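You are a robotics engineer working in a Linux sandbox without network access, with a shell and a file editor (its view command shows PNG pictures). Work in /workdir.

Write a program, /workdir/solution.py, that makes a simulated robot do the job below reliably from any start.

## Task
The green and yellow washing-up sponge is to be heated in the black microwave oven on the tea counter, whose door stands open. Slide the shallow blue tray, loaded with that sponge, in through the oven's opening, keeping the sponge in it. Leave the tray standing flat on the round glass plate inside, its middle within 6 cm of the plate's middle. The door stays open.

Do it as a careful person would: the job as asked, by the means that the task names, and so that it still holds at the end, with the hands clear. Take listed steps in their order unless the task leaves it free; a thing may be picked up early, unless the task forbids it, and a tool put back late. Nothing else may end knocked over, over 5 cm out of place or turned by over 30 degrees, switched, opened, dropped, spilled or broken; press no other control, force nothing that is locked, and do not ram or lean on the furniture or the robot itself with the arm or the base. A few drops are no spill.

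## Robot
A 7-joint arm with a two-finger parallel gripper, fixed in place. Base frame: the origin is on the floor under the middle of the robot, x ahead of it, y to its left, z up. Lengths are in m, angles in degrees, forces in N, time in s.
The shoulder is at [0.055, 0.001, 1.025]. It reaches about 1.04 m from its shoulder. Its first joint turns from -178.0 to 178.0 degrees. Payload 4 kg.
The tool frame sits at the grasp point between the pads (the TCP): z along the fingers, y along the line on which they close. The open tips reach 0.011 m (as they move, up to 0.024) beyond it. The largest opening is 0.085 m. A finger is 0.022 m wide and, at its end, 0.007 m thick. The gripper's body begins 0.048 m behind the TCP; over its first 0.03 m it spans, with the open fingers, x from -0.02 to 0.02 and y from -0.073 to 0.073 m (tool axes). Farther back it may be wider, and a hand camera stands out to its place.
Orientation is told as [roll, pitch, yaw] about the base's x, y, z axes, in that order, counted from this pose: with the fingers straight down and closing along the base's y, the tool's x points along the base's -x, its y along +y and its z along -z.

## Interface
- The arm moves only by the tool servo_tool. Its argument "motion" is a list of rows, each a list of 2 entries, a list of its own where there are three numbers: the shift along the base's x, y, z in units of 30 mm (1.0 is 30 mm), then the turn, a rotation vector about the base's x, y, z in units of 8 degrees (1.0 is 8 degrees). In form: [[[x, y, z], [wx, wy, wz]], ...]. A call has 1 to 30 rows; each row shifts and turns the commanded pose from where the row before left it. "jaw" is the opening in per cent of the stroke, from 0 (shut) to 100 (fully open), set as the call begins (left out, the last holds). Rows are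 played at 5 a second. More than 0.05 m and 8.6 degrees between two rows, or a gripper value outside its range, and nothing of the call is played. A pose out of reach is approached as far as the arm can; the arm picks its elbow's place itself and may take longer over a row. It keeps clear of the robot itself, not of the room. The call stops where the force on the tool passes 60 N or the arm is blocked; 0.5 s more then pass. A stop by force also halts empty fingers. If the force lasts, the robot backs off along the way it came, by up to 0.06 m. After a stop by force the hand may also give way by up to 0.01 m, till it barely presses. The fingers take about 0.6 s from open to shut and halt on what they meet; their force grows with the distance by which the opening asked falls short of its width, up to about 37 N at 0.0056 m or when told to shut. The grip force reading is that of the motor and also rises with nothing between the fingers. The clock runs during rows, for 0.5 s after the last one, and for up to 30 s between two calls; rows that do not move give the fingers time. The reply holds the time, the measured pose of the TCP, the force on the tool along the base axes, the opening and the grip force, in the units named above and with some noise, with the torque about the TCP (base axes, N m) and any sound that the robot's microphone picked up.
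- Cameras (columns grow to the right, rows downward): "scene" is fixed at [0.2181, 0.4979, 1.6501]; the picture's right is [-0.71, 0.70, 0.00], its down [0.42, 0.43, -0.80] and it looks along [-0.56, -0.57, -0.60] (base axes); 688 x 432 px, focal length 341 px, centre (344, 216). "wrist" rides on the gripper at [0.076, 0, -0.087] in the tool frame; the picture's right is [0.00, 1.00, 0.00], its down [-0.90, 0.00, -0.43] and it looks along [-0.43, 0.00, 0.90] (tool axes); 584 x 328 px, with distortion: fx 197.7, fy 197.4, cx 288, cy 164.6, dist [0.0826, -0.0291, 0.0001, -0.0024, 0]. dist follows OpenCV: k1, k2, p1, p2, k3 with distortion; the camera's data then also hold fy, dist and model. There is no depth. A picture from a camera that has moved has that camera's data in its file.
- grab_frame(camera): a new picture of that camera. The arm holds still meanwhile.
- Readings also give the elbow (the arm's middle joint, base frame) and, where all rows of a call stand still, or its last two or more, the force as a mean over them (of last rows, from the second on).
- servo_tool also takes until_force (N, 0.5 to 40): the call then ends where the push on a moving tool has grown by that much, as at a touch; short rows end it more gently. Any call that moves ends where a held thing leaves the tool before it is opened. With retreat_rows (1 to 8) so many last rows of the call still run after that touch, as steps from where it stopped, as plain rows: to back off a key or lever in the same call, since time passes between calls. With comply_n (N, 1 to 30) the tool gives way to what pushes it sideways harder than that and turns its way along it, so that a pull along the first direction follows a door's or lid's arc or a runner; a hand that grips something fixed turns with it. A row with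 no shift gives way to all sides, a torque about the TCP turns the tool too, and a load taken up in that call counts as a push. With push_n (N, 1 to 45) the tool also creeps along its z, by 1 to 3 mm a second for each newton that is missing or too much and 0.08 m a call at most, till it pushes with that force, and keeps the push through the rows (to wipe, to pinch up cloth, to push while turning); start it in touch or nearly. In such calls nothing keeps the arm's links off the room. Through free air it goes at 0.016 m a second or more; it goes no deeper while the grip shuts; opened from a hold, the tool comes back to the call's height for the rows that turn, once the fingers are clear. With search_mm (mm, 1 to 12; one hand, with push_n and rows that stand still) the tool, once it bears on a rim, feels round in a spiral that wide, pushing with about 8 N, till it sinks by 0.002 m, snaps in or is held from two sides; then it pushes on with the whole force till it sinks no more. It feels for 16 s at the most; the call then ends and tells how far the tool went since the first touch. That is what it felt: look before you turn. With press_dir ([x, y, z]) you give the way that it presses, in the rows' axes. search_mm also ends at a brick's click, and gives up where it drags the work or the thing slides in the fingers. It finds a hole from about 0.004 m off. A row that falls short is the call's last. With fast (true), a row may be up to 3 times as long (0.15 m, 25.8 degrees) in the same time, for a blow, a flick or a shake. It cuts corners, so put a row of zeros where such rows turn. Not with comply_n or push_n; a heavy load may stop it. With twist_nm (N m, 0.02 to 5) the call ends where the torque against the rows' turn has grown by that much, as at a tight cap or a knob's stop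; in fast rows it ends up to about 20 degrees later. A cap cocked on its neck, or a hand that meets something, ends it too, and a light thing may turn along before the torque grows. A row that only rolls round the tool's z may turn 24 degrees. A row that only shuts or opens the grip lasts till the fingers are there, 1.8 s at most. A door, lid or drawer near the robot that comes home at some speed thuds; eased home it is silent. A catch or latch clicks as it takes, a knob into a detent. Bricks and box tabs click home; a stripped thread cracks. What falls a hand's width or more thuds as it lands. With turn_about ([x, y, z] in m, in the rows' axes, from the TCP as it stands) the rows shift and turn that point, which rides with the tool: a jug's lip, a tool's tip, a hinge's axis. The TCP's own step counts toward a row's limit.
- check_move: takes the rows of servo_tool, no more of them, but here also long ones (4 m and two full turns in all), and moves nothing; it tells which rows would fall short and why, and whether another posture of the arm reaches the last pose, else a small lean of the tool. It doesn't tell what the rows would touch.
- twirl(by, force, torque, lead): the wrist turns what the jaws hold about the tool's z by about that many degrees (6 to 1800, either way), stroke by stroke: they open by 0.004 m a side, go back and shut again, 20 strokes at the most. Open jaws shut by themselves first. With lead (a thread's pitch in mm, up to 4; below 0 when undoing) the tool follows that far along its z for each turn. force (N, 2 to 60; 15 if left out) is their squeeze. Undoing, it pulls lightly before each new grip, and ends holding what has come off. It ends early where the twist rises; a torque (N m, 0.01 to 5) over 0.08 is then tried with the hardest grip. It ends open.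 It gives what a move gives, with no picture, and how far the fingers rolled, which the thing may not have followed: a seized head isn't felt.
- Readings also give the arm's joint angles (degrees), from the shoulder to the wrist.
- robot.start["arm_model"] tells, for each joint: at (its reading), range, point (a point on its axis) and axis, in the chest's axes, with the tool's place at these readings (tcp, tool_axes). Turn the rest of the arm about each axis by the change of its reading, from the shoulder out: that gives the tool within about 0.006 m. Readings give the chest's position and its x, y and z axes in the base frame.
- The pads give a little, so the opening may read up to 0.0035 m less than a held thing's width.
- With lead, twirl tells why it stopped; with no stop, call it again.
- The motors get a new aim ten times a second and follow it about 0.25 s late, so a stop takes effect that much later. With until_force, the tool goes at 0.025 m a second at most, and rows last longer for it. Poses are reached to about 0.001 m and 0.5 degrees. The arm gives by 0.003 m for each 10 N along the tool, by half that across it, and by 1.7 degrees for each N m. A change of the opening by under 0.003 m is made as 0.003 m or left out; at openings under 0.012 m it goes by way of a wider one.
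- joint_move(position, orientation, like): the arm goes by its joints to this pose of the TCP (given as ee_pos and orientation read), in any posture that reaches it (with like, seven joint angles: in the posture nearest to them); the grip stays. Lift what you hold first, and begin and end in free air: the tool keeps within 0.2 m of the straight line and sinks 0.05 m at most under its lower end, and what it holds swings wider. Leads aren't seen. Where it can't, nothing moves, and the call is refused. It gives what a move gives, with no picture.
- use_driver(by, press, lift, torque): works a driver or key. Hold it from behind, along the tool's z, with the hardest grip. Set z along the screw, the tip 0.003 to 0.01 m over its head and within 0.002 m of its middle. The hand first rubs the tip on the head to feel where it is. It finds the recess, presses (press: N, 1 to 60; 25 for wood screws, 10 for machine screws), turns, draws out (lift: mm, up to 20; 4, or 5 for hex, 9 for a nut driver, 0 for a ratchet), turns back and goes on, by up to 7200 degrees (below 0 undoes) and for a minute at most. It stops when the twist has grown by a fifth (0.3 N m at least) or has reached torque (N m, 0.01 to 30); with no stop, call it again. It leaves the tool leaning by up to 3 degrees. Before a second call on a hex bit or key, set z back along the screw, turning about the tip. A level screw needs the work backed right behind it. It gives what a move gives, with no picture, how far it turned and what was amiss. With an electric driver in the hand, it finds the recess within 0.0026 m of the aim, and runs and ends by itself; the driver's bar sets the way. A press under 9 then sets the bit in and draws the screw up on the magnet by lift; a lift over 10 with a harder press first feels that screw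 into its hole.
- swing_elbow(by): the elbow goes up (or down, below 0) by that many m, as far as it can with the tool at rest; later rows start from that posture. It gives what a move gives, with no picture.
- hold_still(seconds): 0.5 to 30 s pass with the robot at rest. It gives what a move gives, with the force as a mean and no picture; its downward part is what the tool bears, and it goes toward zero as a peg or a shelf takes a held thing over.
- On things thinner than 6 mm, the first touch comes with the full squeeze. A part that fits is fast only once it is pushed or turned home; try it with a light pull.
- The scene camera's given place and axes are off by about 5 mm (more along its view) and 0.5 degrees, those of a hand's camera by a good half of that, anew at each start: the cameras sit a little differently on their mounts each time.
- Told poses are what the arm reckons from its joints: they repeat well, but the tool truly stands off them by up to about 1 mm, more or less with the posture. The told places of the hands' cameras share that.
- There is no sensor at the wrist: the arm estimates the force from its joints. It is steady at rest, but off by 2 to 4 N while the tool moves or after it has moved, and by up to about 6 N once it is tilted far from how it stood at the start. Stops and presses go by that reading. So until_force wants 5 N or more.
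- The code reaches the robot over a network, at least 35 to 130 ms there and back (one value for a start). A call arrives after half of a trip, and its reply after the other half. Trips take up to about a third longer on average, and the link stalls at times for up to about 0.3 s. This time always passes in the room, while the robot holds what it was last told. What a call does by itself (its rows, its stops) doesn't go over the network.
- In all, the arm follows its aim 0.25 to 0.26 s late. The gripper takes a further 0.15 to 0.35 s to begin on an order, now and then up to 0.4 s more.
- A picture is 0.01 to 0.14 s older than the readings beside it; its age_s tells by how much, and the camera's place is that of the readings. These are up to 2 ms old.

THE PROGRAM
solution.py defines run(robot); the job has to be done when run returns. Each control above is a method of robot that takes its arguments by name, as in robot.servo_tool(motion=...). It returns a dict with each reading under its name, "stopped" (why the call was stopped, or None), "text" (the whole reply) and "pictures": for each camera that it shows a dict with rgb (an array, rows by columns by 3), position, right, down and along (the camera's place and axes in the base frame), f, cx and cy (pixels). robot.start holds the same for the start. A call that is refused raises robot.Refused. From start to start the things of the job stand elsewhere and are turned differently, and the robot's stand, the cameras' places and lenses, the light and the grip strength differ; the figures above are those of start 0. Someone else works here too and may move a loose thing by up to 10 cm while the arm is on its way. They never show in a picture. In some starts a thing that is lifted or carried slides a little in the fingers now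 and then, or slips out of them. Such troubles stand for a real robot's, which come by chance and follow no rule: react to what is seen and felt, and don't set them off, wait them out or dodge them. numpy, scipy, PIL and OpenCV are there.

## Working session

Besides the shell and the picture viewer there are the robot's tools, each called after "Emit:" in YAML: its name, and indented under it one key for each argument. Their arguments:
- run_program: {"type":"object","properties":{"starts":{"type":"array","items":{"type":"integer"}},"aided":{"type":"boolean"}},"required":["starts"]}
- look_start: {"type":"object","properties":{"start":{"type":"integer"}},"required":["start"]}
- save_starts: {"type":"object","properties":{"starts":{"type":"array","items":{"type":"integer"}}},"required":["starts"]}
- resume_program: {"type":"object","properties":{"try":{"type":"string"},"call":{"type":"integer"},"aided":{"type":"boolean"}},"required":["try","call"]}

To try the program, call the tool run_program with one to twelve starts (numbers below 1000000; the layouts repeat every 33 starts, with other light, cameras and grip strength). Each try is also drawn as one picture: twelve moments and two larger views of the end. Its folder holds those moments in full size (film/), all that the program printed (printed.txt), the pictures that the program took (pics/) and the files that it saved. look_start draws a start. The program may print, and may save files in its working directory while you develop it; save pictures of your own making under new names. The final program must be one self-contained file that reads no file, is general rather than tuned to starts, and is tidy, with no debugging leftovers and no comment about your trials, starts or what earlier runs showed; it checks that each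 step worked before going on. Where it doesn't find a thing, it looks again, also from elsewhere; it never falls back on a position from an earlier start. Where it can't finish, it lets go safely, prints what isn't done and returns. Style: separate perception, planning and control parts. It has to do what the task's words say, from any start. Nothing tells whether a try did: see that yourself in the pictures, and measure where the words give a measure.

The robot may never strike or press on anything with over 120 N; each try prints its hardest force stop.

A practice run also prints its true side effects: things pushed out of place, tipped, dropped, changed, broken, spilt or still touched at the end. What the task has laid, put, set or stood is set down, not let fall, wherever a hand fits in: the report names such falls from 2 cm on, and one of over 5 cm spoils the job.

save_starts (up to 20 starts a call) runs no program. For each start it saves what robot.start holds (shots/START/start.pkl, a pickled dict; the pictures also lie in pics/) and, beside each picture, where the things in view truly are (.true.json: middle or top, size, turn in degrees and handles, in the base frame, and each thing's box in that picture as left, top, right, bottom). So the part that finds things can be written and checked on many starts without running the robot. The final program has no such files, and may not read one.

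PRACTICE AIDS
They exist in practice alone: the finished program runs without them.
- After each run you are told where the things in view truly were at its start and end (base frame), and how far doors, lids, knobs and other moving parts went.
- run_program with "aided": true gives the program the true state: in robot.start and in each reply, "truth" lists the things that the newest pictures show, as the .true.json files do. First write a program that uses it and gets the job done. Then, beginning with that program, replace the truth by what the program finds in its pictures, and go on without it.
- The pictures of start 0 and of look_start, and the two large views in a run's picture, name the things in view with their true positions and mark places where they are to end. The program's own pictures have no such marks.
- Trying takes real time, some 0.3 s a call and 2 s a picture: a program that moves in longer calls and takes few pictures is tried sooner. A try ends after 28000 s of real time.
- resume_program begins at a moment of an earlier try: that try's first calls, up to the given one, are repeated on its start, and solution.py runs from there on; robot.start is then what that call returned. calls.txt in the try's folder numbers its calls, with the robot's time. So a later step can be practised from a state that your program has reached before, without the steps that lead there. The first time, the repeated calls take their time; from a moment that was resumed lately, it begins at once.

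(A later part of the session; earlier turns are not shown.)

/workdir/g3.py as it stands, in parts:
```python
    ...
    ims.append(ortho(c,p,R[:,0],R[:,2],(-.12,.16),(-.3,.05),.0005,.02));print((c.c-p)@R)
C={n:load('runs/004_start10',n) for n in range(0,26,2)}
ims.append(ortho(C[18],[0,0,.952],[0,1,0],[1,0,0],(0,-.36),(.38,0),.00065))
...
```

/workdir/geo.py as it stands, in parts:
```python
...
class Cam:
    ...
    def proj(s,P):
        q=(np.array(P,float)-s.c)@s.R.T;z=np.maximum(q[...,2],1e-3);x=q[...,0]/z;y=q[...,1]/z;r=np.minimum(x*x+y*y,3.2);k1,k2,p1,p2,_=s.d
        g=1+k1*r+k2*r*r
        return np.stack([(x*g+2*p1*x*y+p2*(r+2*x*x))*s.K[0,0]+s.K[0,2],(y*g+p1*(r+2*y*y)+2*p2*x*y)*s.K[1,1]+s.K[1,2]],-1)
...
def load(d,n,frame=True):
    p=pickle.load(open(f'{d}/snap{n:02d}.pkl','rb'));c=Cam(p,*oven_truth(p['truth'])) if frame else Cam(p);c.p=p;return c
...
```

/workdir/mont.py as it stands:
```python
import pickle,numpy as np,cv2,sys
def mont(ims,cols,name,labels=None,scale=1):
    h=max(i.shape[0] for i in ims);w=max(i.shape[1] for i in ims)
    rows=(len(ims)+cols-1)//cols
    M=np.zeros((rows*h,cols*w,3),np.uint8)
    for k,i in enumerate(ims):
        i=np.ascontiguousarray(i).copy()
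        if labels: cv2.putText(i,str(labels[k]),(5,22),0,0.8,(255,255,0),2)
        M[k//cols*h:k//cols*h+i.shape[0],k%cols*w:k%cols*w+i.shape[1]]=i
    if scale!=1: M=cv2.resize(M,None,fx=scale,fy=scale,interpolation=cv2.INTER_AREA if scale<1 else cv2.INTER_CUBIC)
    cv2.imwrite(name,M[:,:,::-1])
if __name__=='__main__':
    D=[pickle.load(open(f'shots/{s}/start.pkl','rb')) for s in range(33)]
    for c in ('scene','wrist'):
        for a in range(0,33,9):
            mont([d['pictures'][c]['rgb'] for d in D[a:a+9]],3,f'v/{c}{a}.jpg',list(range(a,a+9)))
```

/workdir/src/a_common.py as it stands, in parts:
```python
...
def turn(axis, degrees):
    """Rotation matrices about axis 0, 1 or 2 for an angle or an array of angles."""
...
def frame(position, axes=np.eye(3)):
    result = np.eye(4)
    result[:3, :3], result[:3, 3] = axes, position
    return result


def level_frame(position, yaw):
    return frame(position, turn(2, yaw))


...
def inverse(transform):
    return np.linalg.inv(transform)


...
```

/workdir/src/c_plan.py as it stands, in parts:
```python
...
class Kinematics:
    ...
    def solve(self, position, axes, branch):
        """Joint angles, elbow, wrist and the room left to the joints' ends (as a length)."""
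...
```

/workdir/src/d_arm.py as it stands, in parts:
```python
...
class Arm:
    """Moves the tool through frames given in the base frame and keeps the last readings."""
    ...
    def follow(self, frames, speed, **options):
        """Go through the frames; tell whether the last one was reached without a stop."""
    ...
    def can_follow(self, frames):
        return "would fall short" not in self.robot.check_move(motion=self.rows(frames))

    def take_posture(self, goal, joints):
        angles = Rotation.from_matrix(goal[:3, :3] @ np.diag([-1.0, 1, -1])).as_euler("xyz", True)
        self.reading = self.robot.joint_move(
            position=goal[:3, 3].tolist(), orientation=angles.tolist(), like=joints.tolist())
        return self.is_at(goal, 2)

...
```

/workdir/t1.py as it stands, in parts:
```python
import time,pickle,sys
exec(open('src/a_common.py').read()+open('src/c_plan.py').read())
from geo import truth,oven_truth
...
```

Emit:
run_program:
  starts: [24,0,15]
  aided: true

```text
start 24: the program crashed; ended at 9 s after 6 calls; force stops 0; side effects: none; picture: runs/005_start24/film.png
truly, at the start (base frame, m): ticket tray middle [0.015, 0.706, 0.915], turned 44.0 degrees; microwave door middle [0.06, 0.548, 1.041], turned to 100.0 degrees (shut 0.0, open 100.0); microwave power dial middle [0.465, 0.36, 1.094], turned to 180.0 degrees (shut 0.0, open 180.0); microwave timer dial middle [0.465, 0.36, 0.997], turned to -0.0 degrees (shut 0.0, open 300.0); counter sponge middle [0.015, 0.706, 0.92]
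truly, at the end (base frame, m): ticket tray middle [0.015, 0.706, 0.915], turned 44.0 degrees; microwave door middle [0.06, 0.548, 1.041], turned to 100.0 degrees (shut 0.0, open 100.0); microwave power dial middle [0.465, 0.36, 1.094], turned to 180.0 degrees (shut 0.0, open 180.0)
truly, parts that move: microwave door turns from 0 (shut) to 100 (open) degrees: 100 at the start, 100 to 100 on the way, 100 at the end; microwave power dial turns from 0 (shut) to 180 (open) degrees: 180 at the start, 180 to 180 on the way, 180 at the end; microwave timer dial turns from 0 (shut) to 300 (open) degrees: -0 at the start, -0 to -0 on the way, -0 at the end
  #1 servo 10 t 2.9 [0.1694, 0.3363, 1.3302] q [69, -10, -2, 70, -1, 90, 109] F [-0.4, 0.1, 0.6] w 0.0853 0.0 ([0.015, 0.706, 0.915], 44.0, 0)  
  #2 joint 0 t 9.1 [0.2087, 0.4567, 1.3597] q [66, -6, -5, 75, -2, 62, 1] F [-0.9, -0.6, 1.5] w 0.0853 0.1 ([0.015, 0.706, 0.915], 44.0, 0)  
  #3 snap00 wrist ([0.015, 0.706, 0.915], 44.0, 0)
  #4 snap01 scene ([0.015, 0.706, 0.915], 44.0, 0)
  #5 snap02 wrist ([0.015, 0.706, 0.915], 44.0, 0)
Traceback (most recent call last):
  File "solution.py", line 489, in run
    def run(robot): _run(Spy(robot))
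                    ~~~~^^^^^^^^^^^^
  File "solution.py", line 440, in run
    arm.take_posture(*hub(az,40,.55,1.33,1));tr=tray()
    ~~~~~~~~~~~~~~~~^^^^^^^^^^^^^^^^^^^^^^^^
  File "solution.py", line 404, in take_posture
    self.reading = self.robot.joint_move(
                   ~~~~~~~~~~~~~~~~~~~~~^
  File "solution.py", line 477, in call
    r=getattr(s.r,name)(**k);s.upd(r);s.k+=1
Refused: it found no way there; nothing moved

start 0: the program ran to its end; ended at 64 s after 43 calls; force stops 0; side effects: none; picture: runs/005_start0/film.png
truly, at the start (base frame, m): ticket tray middle [0.285, -0.459, 0.915], turned -88.0 degrees; microwave plate top [-0.008, -0.769, 0.952], turned -178.0 degrees; microwave door middle [0.177, -0.412, 1.041], turned to 100.0 degrees (shut 0.0, open 100.0); microwave power dial middle [-0.235, -0.584, 1.094], turned to 180.0 degrees (shut 0.0, open 180.0); microwave timer dial middle [-0.235, -0.584, 0.997], turned to -0.0 degrees (shut 0.0, open 300.0); counter sponge middle [0.285, -0.459, 0.92]; microwave turntable middle [-0.008, -0.769, 0.948], turned to 0.0 degrees (shut 0.0, open 90.0)
truly, at the end (base frame, m): ticket tray middle [-0.009, -0.75, 0.967], turned -88.0 degrees; microwave door middle [0.177, -0.412, 1.041], turned to 100.0 degrees (shut 0.0, open 100.0); counter sponge middle [-0.013, -0.748, 0.972]; microwave turntable middle [-0.008, -0.769, 0.948], turned to 0.0 degrees (shut 0.0, open 90.0); microwave power dial middle [-0.235, -0.584, 1.094], turned to 180.0 degrees (shut 0.0, open 180.0); microwave timer dial middle [-0.235, -0.584, 0.997], turned to -0.0 degrees (shut 0.0, open 300.0); lid middle [0.286, -0.816, 1.11], turned -88.0 degrees; water bottle middle [0.286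, -0.816, 1.006], turned -88.0 degrees; mug middle [0.435, -0.474, 0.947], turned -178.0 degrees
truly, parts that move: microwave door turns from 0 (shut) to 100 (open) degrees: 100 at the start, 100 to 100 on the way, 100 at the end; microwave power dial turns from 0 (shut) to 180 (open) degrees: 180 at the start, 180 to 180 on the way, 180 at the end; microwave timer dial turns from 0 (shut) to 300 (open) degrees: -0 at the start, -0 to -0 on the way, -0 at the end; microwave turntable turns from 0 (shut) to 90 (open) degrees: 0 at the start, 0 to 0 on the way, 0 at the end
0.285, -0.459, 0.915], -88.0, 0)  
  #18 snap07 wrist ([0.285, -0.459, 0.915], -88.0, 0)
  #19 servo 4 t 29.1 [0.3424, -0.4348, 0.9303] q [-52, 39, -30, 131, -66, -75, 22] F [-4.6, 1.3, -1.7] w 0.0035 32.9 ([0.284, -0.459, 0.915], -88.0, 0)  
  #20 snap08 wrist ([0.285, -0.459, 0.915], -88.0, 0)
  #21 snap09 scene ([0.284, -0.459, 0.915], -88.0, 0)
  #22 servo 6 t 31.1 [0.3414, -0.4356, 0.9611] q [-54, 34, -32, 130, -70, -71, 28] F [-4.8, 1.4, -2.4] w 0.0035 32.6 ([0.284, -0.46, 0.945], -88.0, 0)  
  #23 snap10 wrist ([0.284, -0.46, 0.945], -88.0, 0)
  #24 snap11 scene ([0.284, -0.46, 0.945], -88.0, 0)
  #25 check_move every row is in reach
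  #26 servo 30 t 38.7 [0.0286, -0.4843, 1.0997] q [-94, -2, -14, 133, -61, -26, 46] F [-4.8, 1.9, -2.8] w 0.0035 32.6 ([-0.034, -0.49, 1.084], -105.0, 0)  
  #27 servo 5 t 40.8 [0.0401, -0.5039, 1.0822] q [-102, 2, -4, 135, 23, -22, -17] F [-4.6, 0.8, -3.2] w 0.0035 32.7 ([-0.018, -0.528, 1.067], -88.0, 0)  
  #28 snap12 wrist ([-0.018, -0.528, 1.067], -88.0, 0)
  #29 snap13 scene ([-0.018, -0.528, 1.067], -88.0, 0)
  #30 servo 18 t 45.2 [0.0467, -0.636, 0.9961] q [-94, 27, 0, 121, 11, -33, -6] F [-4.2, 1.6, -2.9] w 0.0035 32.8 ([-0.011, -0.661, 0.981], -88.0, 0)  
  #31 snap14 wrist ([-0.011, -0.661, 0.981], -88.0, 0)
  #32 servo 20 t 49.8 [0.0483, -0.7257, 0.9941] q [-92, 35, 0, 104, 11, -23, -8] F [-4.6, 1.2, -3.1] w 0.0035 33.1 ([-0.01, -0.75, 0.979], -88.0, 0)  
  #33 snap15 wrist ([-0.01, -0.75, 0.979], -88.0, 0)
  #34 snap16 scene ([-0.01, -0.75, 0.979], -88.0, 0)
  #35 servo 8 t 52.2 [0.0487, -0.7256, 0.9831] q [-93, 36, 0, 104, 11, -25, -8] F [-4.5, 1.7, -2.5] w 0.0035 32.4 ([-0.009, -0.75, 0.968], -88.0, 0)  
  #36 snap17 wrist ([-0.009, -0.75, 0.968], -88.0, 0)
  #37 servo 4 t 54.0 [0.0488, -0.7255, 0.983] q [-93, 36, 0, 104, 11, -25, -8] F [-4.0, 1.3, -1.3] w 0.018 0.0 ([-0.009, -0.75, 0.967], -88.0, 0)  
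  #38 snap18 wrist ([-0.009, -0.75, 0.967], -88.0, 0)
  #39 servo 23 t 59.3 [0.0449, -0.6354, 1.0129] q [-95, 25, -1, 120, 11, -29, -6] F [-5.3, 1.0, -0.9] w 0.018 0.1 ([-0.009, -0.75, 0.967], -88.0, 0)  
  #40 snap19 wrist ([-0.009, -0.75, 0.967], -88.0, 0)
  #41 servo 9 t 61.8 [0.0426, -0.5459, 1.0638] q [-99, 9, -3, 131, 17, -24, -11] F [-5.3, 0.7, -2.0] w 0.018 0.1 ([-0.009, -0.75, 0.967], -88.0, 0)  
  #42 servo 4 t 63.9 [0.0425, -0.5458, 1.0638] q [-99, 9, -3, 131, 17, -24, -11] F [-5.2, 0.6, -2.3] w 0.0853 0.1 ([-0.009, -0.75, 0.967], -88.0, 0)  
  #43 snap20 wrist ([-0.009, -0.75, 0.967], -88.0, 0)

start 15: the program ran to its end; ended at 67 s after 43 calls; force stops 0; side effects: none; picture: runs/005_start15/film.png
truly, at the start (base frame, m): ticket tray middle [0.52, 0.273, 0.915], turned -5.0 degrees; microwave plate top [0.824, -0.06, 0.952], turned -95.0 degrees; microwave door middle [0.493, 0.169, 1.041], turned to 100.0 degrees (shut 0.0, open 100.0); microwave power dial middle [0.612, -0.262, 1.094], turned to 180.0 degrees (shut 0.0, open 180.0); microwave timer dial middle [0.612, -0.262, 0.997], turned to -0.0 degrees (shut 0.0, open 300.0); counter sponge middle [0.52, 0.273, 0.92]
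truly, at the end (base frame, m): ticket tray middle [0.805, -0.058, 0.967], turned -5.0 degrees; microwave plate top [0.824, -0.06, 0.952], turned -95.0 degrees; microwave door middle [0.493, 0.169, 1.041], turned to 100.0 degrees (shut 0.0, open 100.0); counter sponge middle [0.796, -0.069, 0.972]; microwave turntable middle [0.824, -0.06, 0.948], turned to -0.1 degrees (shut 0.0, open 90.0); microwave power dial middle [0.612, -0.262, 1.094], turned to 180.0 degrees (shut 0.0, open 180.0); microwave timer dial middle [0.612, -0.262, 0.997], turned to -0.0 degrees (shut 0.0, open 300.0); water bottle middle [0.908, 0.226, 1.006], turned -5.0 degrees; mug middle [0.553, 0.42, 0.947], turned -95.0 degrees
truly, parts that move: microwave door turns from 0 (shut) to 100 (open) degrees: 100 at the start, 100 to 100 on the way, 100 at the end; microwave power dial turns from 0 (shut) to 180 (open) degrees: 180 at the start, 180 to 180 on the way, 180 at the end; microwave timer dial turns from 0 (shut) to 300 (open) degrees: -0 at the start, -0 to -0 on the way, -0 at the end; microwave turntable turns from 0 (shut) to 90 (open) degrees: 0 at the start, -0.1 to 0 on the way, -0.1 at the end
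31.3 [0.5031, 0.332, 0.9312] q [54, 40, -16, 116, -81, -68, 28] F [0.9, 3.8, 4.7] w 0.022 0.1 ([0.52, 0.273, 0.915], -5.0, 0)  
  #18 snap07 wrist ([0.52, 0.273, 0.915], -5.0, 0)
  #19 servo 4 t 33.4 [0.5029, 0.3321, 0.9311] q [54, 40, -16, 116, -81, -68, 28] F [1.2, 4.1, 3.4] w 0.0037 26.0 ([0.52, 0.272, 0.915], -5.0, 0)  
  #20 snap08 wrist ([0.52, 0.272, 0.915], -5.0, 0)
  #21 snap09 scene ([0.52, 0.272, 0.915], -5.0, 0)
  #22 servo 6 t 35.3 [0.5033, 0.3327, 0.9598] q [53, 36, -16, 116, -83, -67, 33] F [1.2, 3.4, 0.9] w 0.0037 25.6 ([0.521, 0.273, 0.943], -5.0, 0)  
  #23 snap10 wrist ([0.521, 0.273, 0.943], -5.0, 0)
  #24 snap11 scene ([0.521, 0.273, 0.943], -5.0, 0)
  #25 check_move every row is in reach
  #26 servo 30 t 42.8 [0.5588, 0.0267, 1.1026] q [17, -1, 2, 132, -57, -24, 45] F [0.8, 2.7, 0.4] w 0.0037 26.2 ([0.574, -0.034, 1.086], -7.0, 0)  
  #27 servo 2 t 43.8 [0.568, 0.022, 1.0822] q [15, 2, 4, 134, -38, -24, 28] F [1.1, 4.2, 0.7] w 0.0037 25.8 ([0.585, -0.039, 1.066], -5.0, 1)  
  #28 snap12 wrist ([0.585, -0.039, 1.066], -5.0, 1)
  #29 snap13 scene ([0.585, -0.039, 1.066], -5.0, 1)
  #30 servo 18 t 48.1 [0.7, 0.0104, 0.9962] q [6, 28, 0, 120, -18, -32, 10] F [0.7, 4.2, 1.1] w 0.0037 26.0 ([0.717, -0.05, 0.98], -5.0, 0)  
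  #31 snap14 wrist ([0.717, -0.05, 0.98], -5.0, 0)
  #32 servo 20 t 52.7 [0.7883, 0.0014, 0.9932] q [5, 36, 2, 104, -17, -24, 11] F [0.5, 4.1, 1.0] w 0.0037 25.7 ([0.805, -0.059, 0.977], -5.0, 0)  
  #33 snap15 wrist ([0.805, -0.059, 0.977], -5.0, 0)
  #34 snap16 scene ([0.805, -0.059, 0.977], -5.0, 0)
  #35 servo 8 t 55.0 [0.7882, 0.0026, 0.9833] q [4, 37, 2, 104, -17, -26, 11] F [1.1, 5.1, 3.4] w 0.0037 25.9 ([0.805, -0.058, 0.967], -5.0, 0)  
  #36 snap17 wrist ([0.805, -0.058, 0.967], -5.0, 0)
  #37 servo 4 t 56.8 [0.7883, 0.0021, 0.9821] q [4, 37, 1, 104, -17, -25, 10] F [2.1, 5.4, 2.5] w 0.018 0.1 ([0.805, -0.058, 0.967], -5.0, 0)  
  #38 snap18 wrist ([0.805, -0.058, 0.967], -5.0, 0)
  #39 servo 23 t 62.0 [0.6985, 0.0095, 1.0125] q [6, 26, 1, 119, -18, -30, 10] F [1.6, 4.7, 1.8] w 0.018 0.0 ([0.805, -0.058, 0.967], -5.0, 0)  
  #40 snap19 wrist ([0.805, -0.058, 0.967], -5.0, 0)
  #41 servo 9 t 64.5 [0.6089, 0.0186, 1.062] q [13, 10, 4, 130, -27, -26, 18] F [2.0, 4.4, 2.3] w 0.018 0.0 ([0.805, -0.058, 0.967], -5.0, 0)  
  #42 servo 4 t 66.7 [0.6086, 0.0187, 1.0621] q [13, 10, 4, 130, -27, -26, 18] F [2.0, 4.5, 2.0] w 0.0853 0.0 ([0.805, -0.058, 0.967], -5.0, 0)  
  #43 snap20 wrist ([0.805, -0.058, 0.967], -5.0, 0)
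```

```bash
cd /workdir; head -17 runs/005_start15/printed.txt | cut -c1-330; cat > showsn.py <<'E'
import pickle,sys,glob
from mont import mont
P=[]
for a in sys.argv[1:]:
    if '/' in a: d=a
    else: P.append((d.split('start')[1]+':'+a,pickle.load(open(f'{d}/snap{int(a):02d}.pkl','rb'))))
mont([p['rgb'] for n,p in P],3,'v/a.jpg',[n for n,p in P])
E
python3 showsn.py runs/005_start15 0 4 5 6 7 10 12 14 15 19 20 runs/005_start0 10
```

```text
  #1 servo 8 t 2.3 [0.3758, -0.0236, 1.3302] q [83, -26, 32, 73, 40, 105, 148] F [1.0, 3.2, 0.2] w 0.0853 0.0 ([0.52, 0.273, 0.915], -5.0, 0)  
  #2 joint 0 t 10.5 [0.5392, -0.036, 1.3594] q [-2, -7, 2, 75, 1, 62, 0] F [1.1, 3.3, 1.3] w 0.0853 0.1 ([0.52, 0.273, 0.915], -5.0, 0)  
  #3 snap00 wrist ([0.52, 0.273, 0.915], -5.0, 0)
  #4 snap01 scene ([0.52, 0.273, 0.915], -5.0, 0)
  #5 snap02 wrist ([0.52, 0.273, 0.915], -5.0, 0)
  #6 joint 0 t 13.1 [0.5329, 0.2809, 1.3306] q [16, 2, -16, 72, 1, 56, 0] F [1.3, 2.6, 1.2] w 0.0853 0.2 ([0.52, 0.273, 0.915], -5.0, 0)  
  #7 snap03 wrist ([0.52, 0.273, 0.915], -5.0, 0)
  #8 joint 0 t 17.7 [0.4999, 0.3776, 1.2803] q [19, -1, -20, 117, 4, -21, -4] F [0.2, 2.1, 3.4] w 0.0853 0.1 ([0.52, 0.273, 0.915], -5.0, 0)  
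  #9 servo 11 t 21.0 [0.4625, 0.3369, 1.1291] q [43, 20, -36, 105, -99, -77, 62] F [1.6, 3.8, 0.7] w 0.0853 0.1 ([0.52, 0.273, 0.915], -5.0, 0)  
  #10 snap04 wrist ([0.52, 0.273, 0.915], -5.0, 0)
  #11 swing 0 t 22.4 [0.4627, 0.3367, 1.1296] q [53, 18, -22, 105, -102, -72, 63] F [2.1, 2.9, 0.8] w 0.0853 0.0 ([0.52, 0.273, 0.915], -5.0, 0)  {'out of reach, approached as far as the arm can': 'row 1'}
  #12 servo 7 t 24.4 [0.4425, 0.338, 1.0099] q [58, 29, -21, 116, -94, -73, 40] F [2.2, 3.8, 3.0] w 0.0853 0.1 ([0.52, 0.273, 0.915], -5.0, 0)  
  #13 snap05 wrist ([0.52, 0.273, 0.915], -5.0, 0)
tray [-0.1548  0.1224  0.    ] 0.21789956241022554
  #14 servo 4 t 26.8 [0.4434, 0.3381, 1.0103] q [58, 29, -21, 116, -94, -73, 40] F [2.5, 3.3, 3.0] w 0.022 0.0 ([0.52, 0.273, 0.915], -5.0, 0)  
  #15 servo 6 t 28.6 [0.503, 0.3323, 0.9656] q [53, 35, -17, 116, -84, -67, 35] F [-0.1, 4.7, 1.7] w 0.022 0.0 ([0.52, 0.273, 0.915], -5.0, 0)  
  #16 snap06 wrist ([0.52, 0.273, 0.915], -5.0, 0)
```

View /workdir/v/a.jpg

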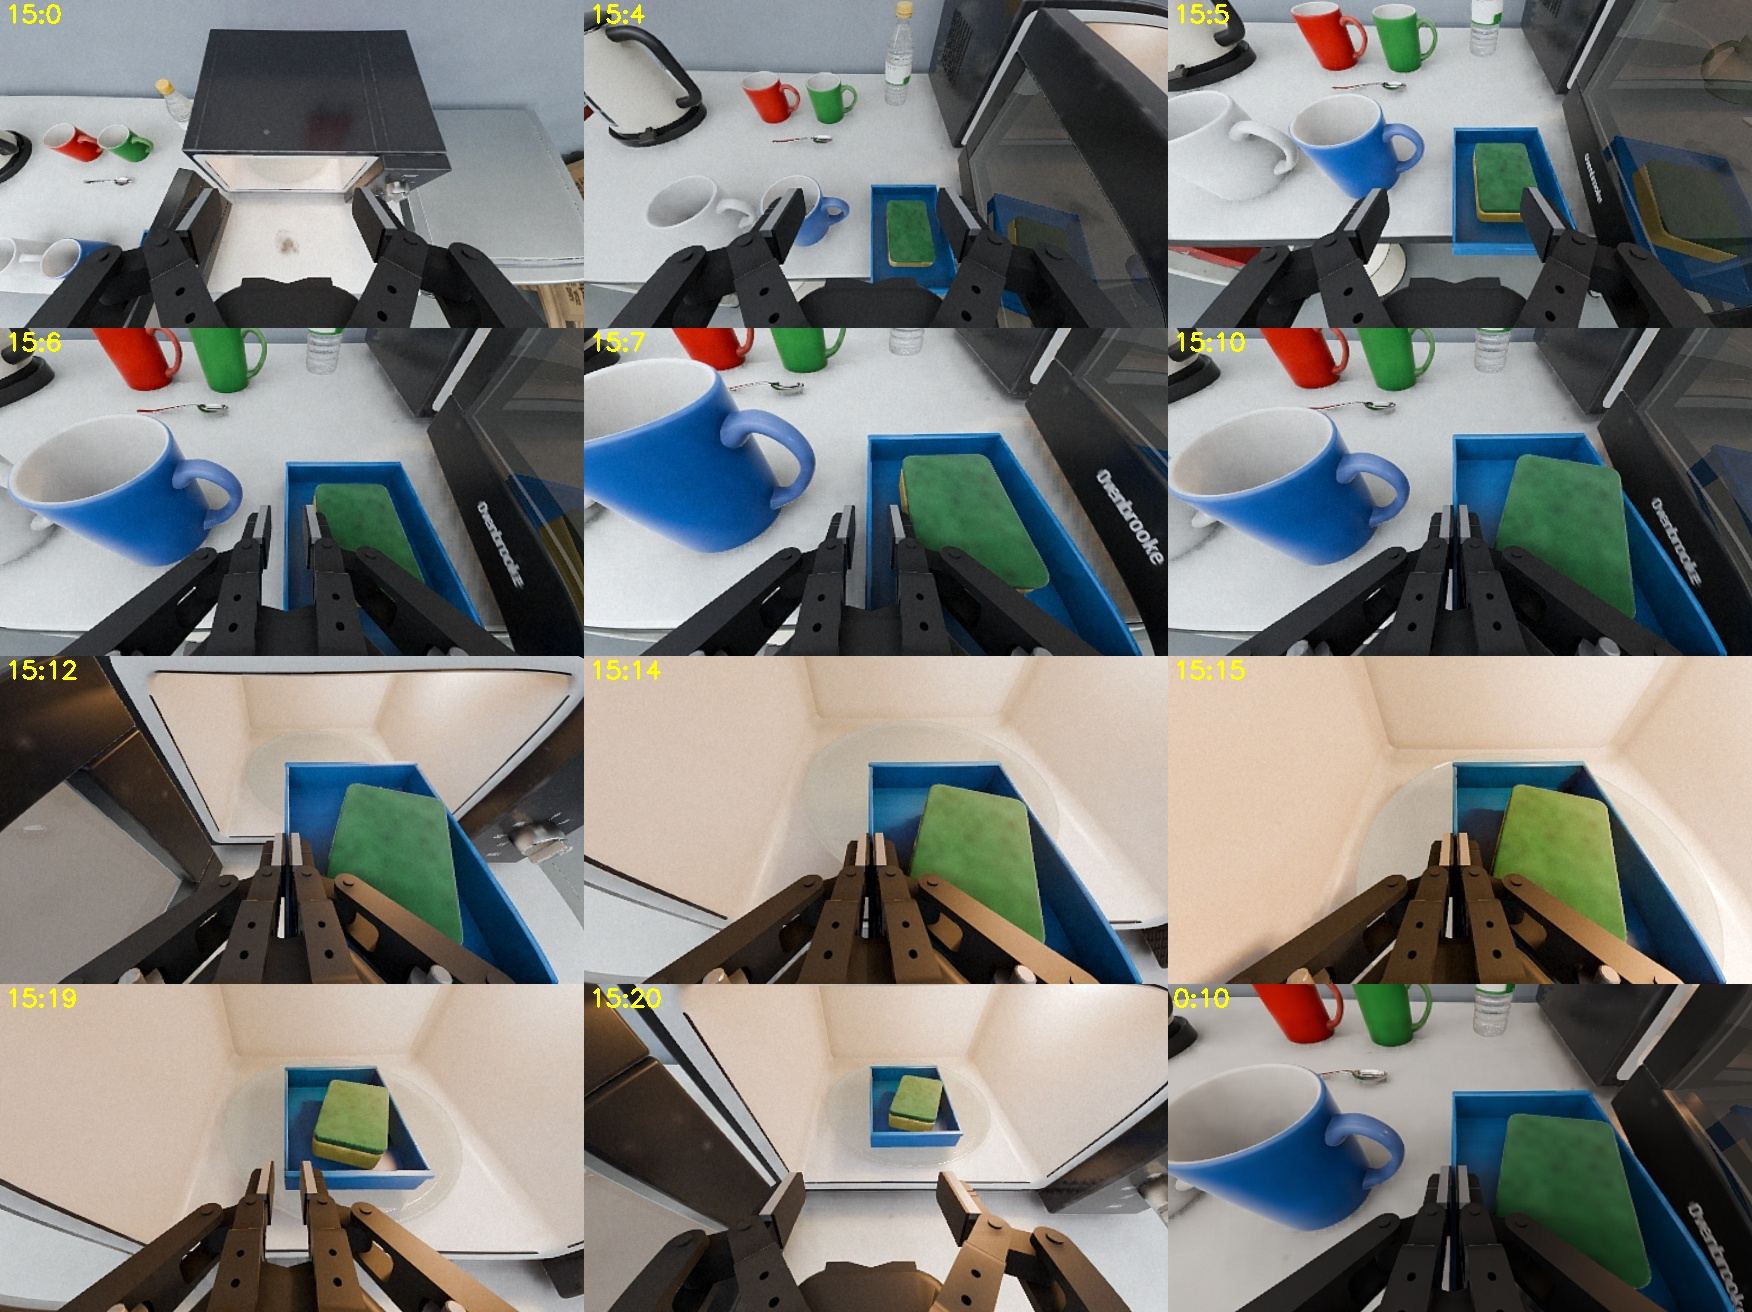

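```bash
cd /workdir; cat > t2.py <<'E'
import re,sys
exec(open('src/a_common.py').read())
np.set_printoptions(precision=1,suppress=True,linewidth=200)
AX=[(2,1),(1,1),(2,-1),(1,1),(2,-1),(1,1),(2,-1)];LEN=[0,0,.4208,0,.3143,0,.3095]
def fk(q):
    R=np.eye(3);p=np.array([.06,0,1.025]);P=[];A=[]
    for (a,s),l,x in zip(AX,LEN,q):
        P.append(p);A.append(s*R[:,a]);R=R@turn(a,s*x);p=p+l*R[:,2]
    P=np.array(P);A=np.array(A)
    return p,R,np.r_[np.cross(A,p-P).T,A.T],P
def swivel(q):
    P=fk(q)[3];w=P[5]-P[0];w/=np.linalg.norm(w);l=np.cross([0,0,1],w);l/=np.linalg.norm(l);u=np.cross(w,l);e=P[3]-P[0]
    return np.degrees(np.arctan2(e@l,e@u))
def sim(q0,q1,n=60):
    p0,R0,*_=fk(q0);p1,R1,*_=fk(q1);w=Rotation.from_matrix(R1@R0.T).as_rotvec();q=np.array(q0,float)
    for k in range(1,n+1):
        for it in range(3):
            p,R,J,_=fk(q);e=np.r_[p0+(p1-p0)*k/n-p,Rotation.from_matrix(Rotation.from_rotvec(w*k/n).as_matrix()@R0@R.T).as_rotvec()]
            q+=np.degrees(J.T@np.linalg.solve(J@J.T+1e-5*np.eye(6),e))
    return q
if __name__=='__main__':
  for f in ('runs/004_start10','runs/005_start15','runs/005_start0'):
    Q=[eval(m) for m in re.findall(r'\[(?:-?[\d.]+, ){6}-?[\d.]+\]',open(f+'/printed.txt').read())]
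    for a,b in zip(Q,Q[1:]):
        if np.abs(np.subtract(a,b)).max()>4:
            s=sim(a,b);print(np.array(b),s,'swivel %.0f -> %.0f sim %.0f'%(swivel(a),swivel(b),swivel(s)))
    print()
E
python3 t2.py
```

```text
[ 43.   18.4  -0.9  43.6   0.4 117.3 129.4] [ 43.1  18.4  -0.7  43.6   0.3 117.3 129.4] swivel -1 -> -0 sim -0
[ 40.9  18.4  -4.5  42.9   1.5 117.6 115.1] [ 44.   18.4   1.4  42.9  -0.7 117.6 116.6] swivel -0 -> -2 sim 1
[40.2 -1.1 -3.2 67.6  0.1 68.8 -0.3] [43.2 -1.1 -0.3 67.6  0.2 68.8 -0.4] swivel -2 -> 0 sim 0
[ 51.1  -1.1 -17.   68.1   0.   67.9   0. ] [ 52.1  -1.1 -16.   68.1   0.   67.9  -0. ] swivel 0 -> 1 sim 1
[26.8 -1.9  8.3 68.7 -0.1 68.4  0.1] [28.7 -1.9 10.1 68.7  0.  68.4  0. ] swivel 1 -> -1 sim -1
[ 33.1  -3.2 -29.4 100.2  58.8  62.3 -82.6] [ 33.6  -3.2 -28.9 100.2  58.8  62.3 -82.6] swivel -1 -> 3 sim 3
[  49.6   14.6  -36.6  132.7   89.7   82.1 -143.5] [  47.4   15.   -39.3  132.7   89.8   83.  -143.5] swivel 3 -> -10 sim -11
[  53.2   45.   -26.4  138.6  107.4  102.6 -175.2] [  53.9   44.7  -25.4  138.6  107.4  101.9 -175.4] swivel -10 -> -18 sim -18
[  41.1   44.   -20.6  132.   124.2   93.6 -167.1] [  41.3   43.9  -20.3  132.   124.2   93.4 -167.2] swivel -18 -> -14 sim -14
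[  17.9   43.   -39.4  145.   140.2  100.4 -160.2] [  32.5   37.7  -18.4  145.   140.9   91.2 -171.4] swivel -14 -> -26 sim -11
[  24.4   32.6  -55.2  116.5  100.2   81.3 -131. ] [  25.6   31.7  -53.1  116.5   99.8   79.9 -131.3] swivel -26 -> -29 sim -27
[-11.7   7.7 -78.7  74.6  48.2  82.7 -62.5] [ -9.1   6.4 -73.8  74.6  46.1  81.4 -61.2] swivel -29 -> -14 sim -11
[ 62.3  44.9 -48.4   1.3  82.2 112.2 -44. ] [ 61.9  44.8 -52.7   2.   86.1 112.2 -44.4] swivel -14 -> -48 sim -52

[-2 -7  2 75  1 62  0] [118.3 -38.   41.7  75.   77.7 100.2 316. ] swivel -60 -> -1 sim -88
[ 16   2 -16  72   1  56   0] [ 14.6   2.  -17.5  72.    1.1  56.   -0.1] swivel -1 -> -1 sim -1
[ 19  -1 -20 117   4 -21  -4] [ 88.1  -1.4  47.7 117.   -0.3 -20.9   1.3] swivel -1 -> 0 sim -1
[ 43  20 -36 105 -99 -77  62] [ 42.6  20.1 -36.6 105.  -98.9 -77.2  62. ] swivel 0 -> -14 sim -14
[  53   18  -22  105 -102  -72   63] [ 42.8  19.8 -35.9 105.  -99.2 -77.   62. ] swivel -14 -> -8 sim -13
[ 58  29 -21 116 -94 -73  40] [ 58.   29.  -21.1 116.  -94.  -73.   40. ] swivel -8 -> -10 sim -11
[ 53  35 -17 116 -84 -67  35] [ 52.6  35.1 -17.6 116.  -83.9 -67.3  35. ] swivel -10 -> -10 sim -10
[ 54  40 -16 116 -81 -68  28] [ 53.8  40.  -16.3 116.  -80.9 -68.2  28. ] swivel -10 -> -10 sim -10
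[ 53  36 -16 116 -83 -67  33] [ 52.9  36.  -16.1 116.  -83.  -67.1  33. ] swivel -10 -> -9 sim -10
[ 17  -1   2 132 -57 -24  45] [ 17.8  -1.    2.8 132.  -57.  -24.   45. ] swivel -9 -> -0 sim -0
[ 15   2   4 134 -38 -24  28] [ 14.7   2.    3.7 134.  -38.  -24.   28. ] swivel -0 -> 0 sim 0
[  6  28   0 120 -18 -32  10] [  5.8  28.   -0.3 120.  -18.2 -32.   10.3] swivel 0 -> 0 sim -0
[  5  36   2 104 -17 -24  11] [  4.6  36.    1.4 104.  -17.5 -24.1  11.8] swivel 0 -> 1 sim 1
[  6  26   1 119 -18 -30  10] [  6.  26.   1. 119. -18. -30.  10.] swivel 1 -> 0 sim 0
[ 13  10   4 130 -27 -26  18] [ 13.  10.   4. 130. -27. -26.  18.] swivel 0 -> 1 sim 1

[-99  -7   3  75   1  62   0] [-91.   -7.1   9.3  75.    3.1  62.   -1.5] swivel -1 -> -1 sim -3
[-75   2 -12  73   1  56  -1] [-81.1   2.1 -18.5  73.    1.5  56.   -1.4] swivel -1 -> -1 sim -1
[-69  -1 -14 117   2 -21  -2] [-28.   -1.1  26.3 117.   -0.2 -21.    0.7] swivel -1 -> 0 sim -1
[-60   8 -40 119 -97 -61  63] [-56.4   7.6 -35.8 119.  -97.3 -60.2  63.1] swivel 0 -> -7 sim -6
[-50  24 -38 132 -82 -73  33] [-50.8  24.3 -39.1 132.  -82.  -73.6  33.1] swivel -7 -> -16 sim -16
[-55  33 -33 130 -70 -71  29] [-55.2  33.1 -33.3 130.  -70.  -71.2  29.1] swivel -16 -> -18 sim -18
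[-52  39 -30 130 -66 -74  23] [-53.1  39.4 -31.6 130.  -66.  -75.   23.5] swivel -18 -> -18 sim -20
[-54  34 -32 130 -70 -71  28] [-53.5  33.8 -31.4 130.  -70.  -70.6  27.9] swivel -18 -> -18 sim -17
[-94  -2 -14 133 -61 -26  46] [-92.6  -2.  -12.6 133.  -61.1 -26.1  46.1] swivel -18 -> 1 sim 1
[-102    2   -4  135   23  -22  -17] [-101.4    2.    -3.4  135.    23.1  -22.   -17.1] swivel 1 -> -0 sim -0
[-94  27   0 121  11 -33  -6] [-95.   27.   -1.4 121.   10.2 -32.9  -4.9] swivel -0 -> 0 sim -1
[-92  35   0 104  11 -23  -8] [-92.5  35.   -0.8 104.   10.3 -22.9  -7. ] swivel 0 -> 0 sim -0
[-95  25  -1 120  11 -29  -6] [-93.9  25.    0.4 120.   11.9 -29.1  -7.2] swivel -0 -> -0 sim 0
[-99   9  -3 131  17 -24 -11] [-99.2   9.   -3.3 131.   16.9 -24.  -10.9] swivel -0 -> -1 sim -1
```

```bash
cd /workdir; cat > g4.py <<'E'
from geo import *
from mont import mont
from t2 import fk
ims=[]
for s in (0,1,4,26,15,13,31,9,24):
    d=pickle.load(open(f'shots/{s}/start.pkl','rb'));c=Cam(d['pictures']['scene'])
    p,R,J,P=fk(d['joint angles']);A=J[3:].T
    B=[(P[3]+k*A[3],.054) for k in (-.03,.03)]+[(P[5]+k*A[5],.043) for k in (-.025,.025)]+[(P[3]+k*(P[5]-P[3]),r) for k,r in ((.3,.05),(.55,.04),(.78,.045))]+[(P[0]+k*(P[3]-P[0]),r) for k,r in ((.25,.055),(.5,.048),(.75,.055))]
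    B+=[(np.array([-.03,.21,z]),.028) for z in np.arange(.9,1.6,.1)]
    B+=[(np.array([.03,.18,1.55])+k*np.array([.35,.93,0]),.045) for k in (-.045,0,.045)]
    im=np.ascontiguousarray(c.rgb).copy()
    for q,r in B:
        z=(q-c.c)@c.R[2];uv=c.proj(q)
        if z>.05: cv2.circle(im,tuple(int(x*8) for x in uv),int(8*r/z*c.K[0,0]),(0,255,0),1,cv2.LINE_AA,3)
    ims.append(im)
mont(ims,3,'v/a.jpg')
E
python3 g4.py
```

```text
(no output)
```

View /workdir/v/a.jpg

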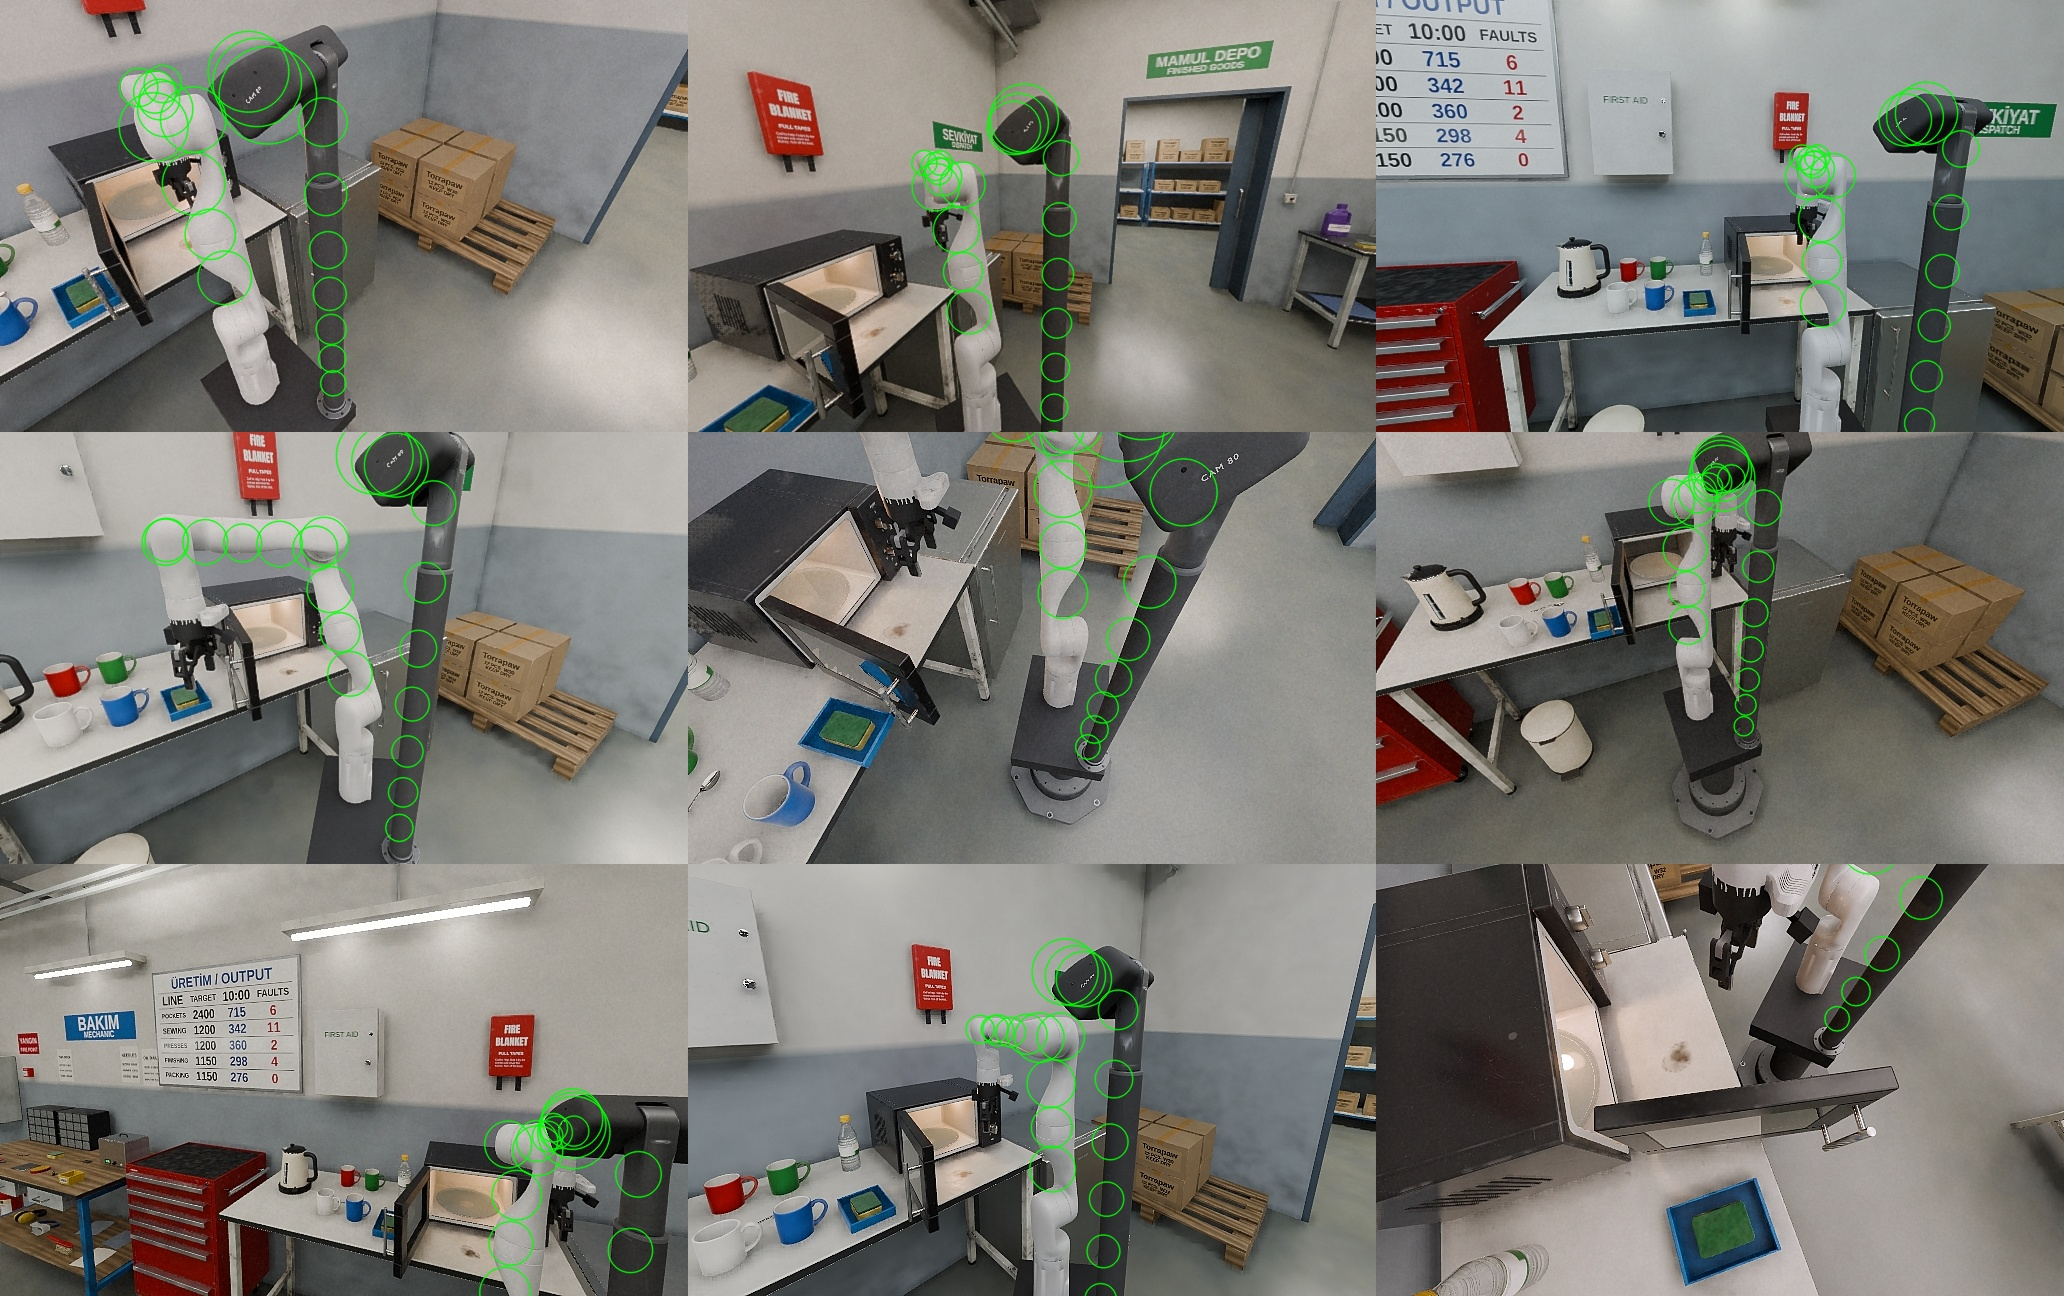

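```bash
cd /workdir; cat > src/x_probe.py <<'E'

AX=[(2,1),(1,1),(2,-1),(1,1),(2,-1),(1,1),(2,-1)];LEN=[0,0,.4208,0,.3143,0,.3095]
def fk(q):
    R=np.eye(3);p=np.array([.06,0,1.025])
    for (a,s),l,x in zip(AX,LEN,q): R=R@turn(a,s*x);p=p+l*R[:,2]
    return frame(p,R@turn(2,180))
def run(robot):
    arm=Arm(robot)
    t=arm.tool;up=t.copy();up[2,3]=1.24
    arm.follow([up],.15)
    def jm(q):
        try: arm.take_posture(fk(q),np.array(q,float));print('like',q)
        except robot.Refused as e: print('refused',q,e)
    jm([-90,-5,0,75,0,60,0])
    for q in ([60,55,0,60,0,50,0],[60,25,0,110,0,-25,0],[50,0,0,65,0,60,0]):
        jm(q)
        for k in range(14):
            S=frame([.06,0,0]);g=S@level_frame([0,0,0],5)@inverse(S)@arm.tool
            if not arm.can_follow([g]): break
            if not arm.follow([g],.1): break
        jm(q)
    jm([30,40,30,110,-70,-70,30]);jm([30,40,-30,110,-70,-70,30]);jm([30,10,50,110,-70,-70,30]);jm([30,10,0,110,70,70,30])
E
cat src/a_common.py src/c_plan.py src/d_arm.py src/x_probe.py src/z_dev.py > solution.py
```

```text
(no output)
```

Emit:
run_program:
  starts: [0]
  aided: true

```text
start 0: the program ran to its end; ended at 141 s after 96 calls; force stops 0; side effects: none; picture: runs/006_start0/film.png
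truly, at the start (base frame, m): ticket tray middle [0.285, -0.459, 0.915], turned -88.0 degrees; microwave plate top [-0.008, -0.769, 0.952], turned -178.0 degrees; microwave door middle [0.177, -0.412, 1.041], turned to 100.0 degrees (shut 0.0, open 100.0); microwave power dial middle [-0.235, -0.584, 1.094], turned to 180.0 degrees (shut 0.0, open 180.0); microwave timer dial middle [-0.235, -0.584, 0.997], turned to -0.0 degrees (shut 0.0, open 300.0); counter sponge middle [0.285, -0.459, 0.92]; microwave turntable middle [-0.008, -0.769, 0.948], turned to 0.0 degrees (shut 0.0, open 90.0)
truly, at the end (base frame, m): ticket tray middle [0.285, -0.459, 0.915], turned -88.0 degrees
truly, parts that move: microwave door turns from 0 (shut) to 100 (open) degrees: 100 at the start, 100 to 100 on the way, 100 at the end; microwave power dial turns from 0 (shut) to 180 (open) degrees: 180 at the start, 180 to 180 on the way, 180 at the end; microwave timer dial turns from 0 (shut) to 300 (open) degrees: -0 at the start, -0 to -0 on the way, -0 at the end; microwave turntable turns from 0 (shut) to 90 (open) degrees: 0 at the start, 0 to 0 on the way, 0 at the end
_move every row is in reach
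  #75 servo 5 t 96.8 [0.153, 0.5301, 1.4008] q [10, 10, -89, 63, 24, 62, -14] F [2.2, -2.5, 0.2] w 0.0853 0.1 ([0.285, -0.459, 0.915], -88.0, 0)  
  #76 check_move every row is in reach
  #77 servo 5 t 98.5 [0.1072, 0.5361, 1.4011] q [15, 14, -95, 64, 32, 64, -18] F [1.7, -1.4, 0.0] w 0.0853 0.1 ([0.285, -0.459, 0.915], -88.0, 0)  
  #78 check_move every row is in reach
  #79 servo 5 t 100.2 [0.0598, 0.5392, 1.4009] q [22, 17, -99, 64, 40, 67, -22] F [1.3, -2.2, 1.3] w 0.0853 0.0 ([0.285, -0.459, 0.915], -88.0, 0)  
  #80 check_move every row is in reach
  #81 servo 5 t 101.8 [0.0132, 0.5369, 1.4009] q [30, 20, -103, 63, 47, 70, -26] F [1.9, -1.0, 2.2] w 0.0853 0.0 ([0.285, -0.459, 0.915], -88.0, 0)  
  #82 check_move every row is in reach
  #83 servo 5 t 104.0 [-0.0339, 0.5304, 1.401] q [39, 25, -109, 64, 56, 74, -30] F [1.5, -0.6, 1.7] w 0.0853 0.1 ([0.285, -0.459, 0.915], -88.0, 0)  
  #84 check_move every row is in reach
  #85 servo 5 t 106.6 [-0.0792, 0.5202, 1.4014] q [53, 33, -121, 64, 75, 86, -36] F [0.2, -1.1, 0.8] w 0.0853 0.1 ([0.285, -0.459, 0.915], -88.0, 0)  
  #86 check_move every row is in reach
  #87 servo 5 t 108.6 [-0.1241, 0.5058, 1.4006] q [64, 38, -128, 64, 86, 94, -38] F [0.4, -0.8, 1.9] w 0.0853 0.0 ([0.285, -0.459, 0.915], -88.0, 0)  
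  #88 check_move every row is in reach
  #89 servo 5 t 110.3 [-0.1677, 0.488, 1.4009] q [70, 38, -128, 64, 86, 94, -38] F [1.0, -0.6, 2.0] w 0.0853 0.1 ([0.285, -0.459, 0.915], -88.0, 0)  
  #90 check_move every row is in reach
  #91 servo 5 t 112.0 [-0.2095, 0.4659, 1.4011] q [74, 38, -127, 64, 85, 94, -38] F [0.4, -1.1, 1.1] w 0.0853 0.1 ([0.285, -0.459, 0.915], -88.0, 0)  
  #92 joint 0 t 118.5 [0.406, 0.4121, 1.4017] q [38, 0, -12, 64, 0, 60, 0] F [1.6, -1.9, -0.1] w 0.0853 0.0 ([0.285, -0.459, 0.915], -88.0, 0)  
like [50, 0, 0, 65, 0, 60, 0]
refused [30, 40, 30, 110, -70, -70, 30] it found no way there; nothing moved
  #93 joint 0 t 125.8 [0.615, 0.2945, 0.9823] q [32, 40, -27, 109, -70, -68, 30] F [0.0, -1.4, -1.9] w 0.0853 0.0 ([0.285, -0.459, 0.915], -88.0, 0)  
like [30, 40, -30, 110, -70, -70, 30]
  #94 joint 0 t 129.9 [0.4242, -0.3714, 1.3785] q [28, 8, 47, 111, -69, -72, 31] F [-3.8, 1.2, -3.5] w 0.0853 0.1 ([0.285, -0.459, 0.915], -88.0, 0)  
like [30, 10, 50, 110, -70, -70, 30]
  #95 joint 0 t 140.7 [0.5321, -0.0428, 1.1434] q [32, 10, 2, 110, 70, 69, 30] F [-2.9, -0.2, -2.5] w 0.0853 0.1 ([0.285, -0.459, 0.915], -88.0, 0)  
like [30, 10, 0, 110, 70, 70, 30]
```

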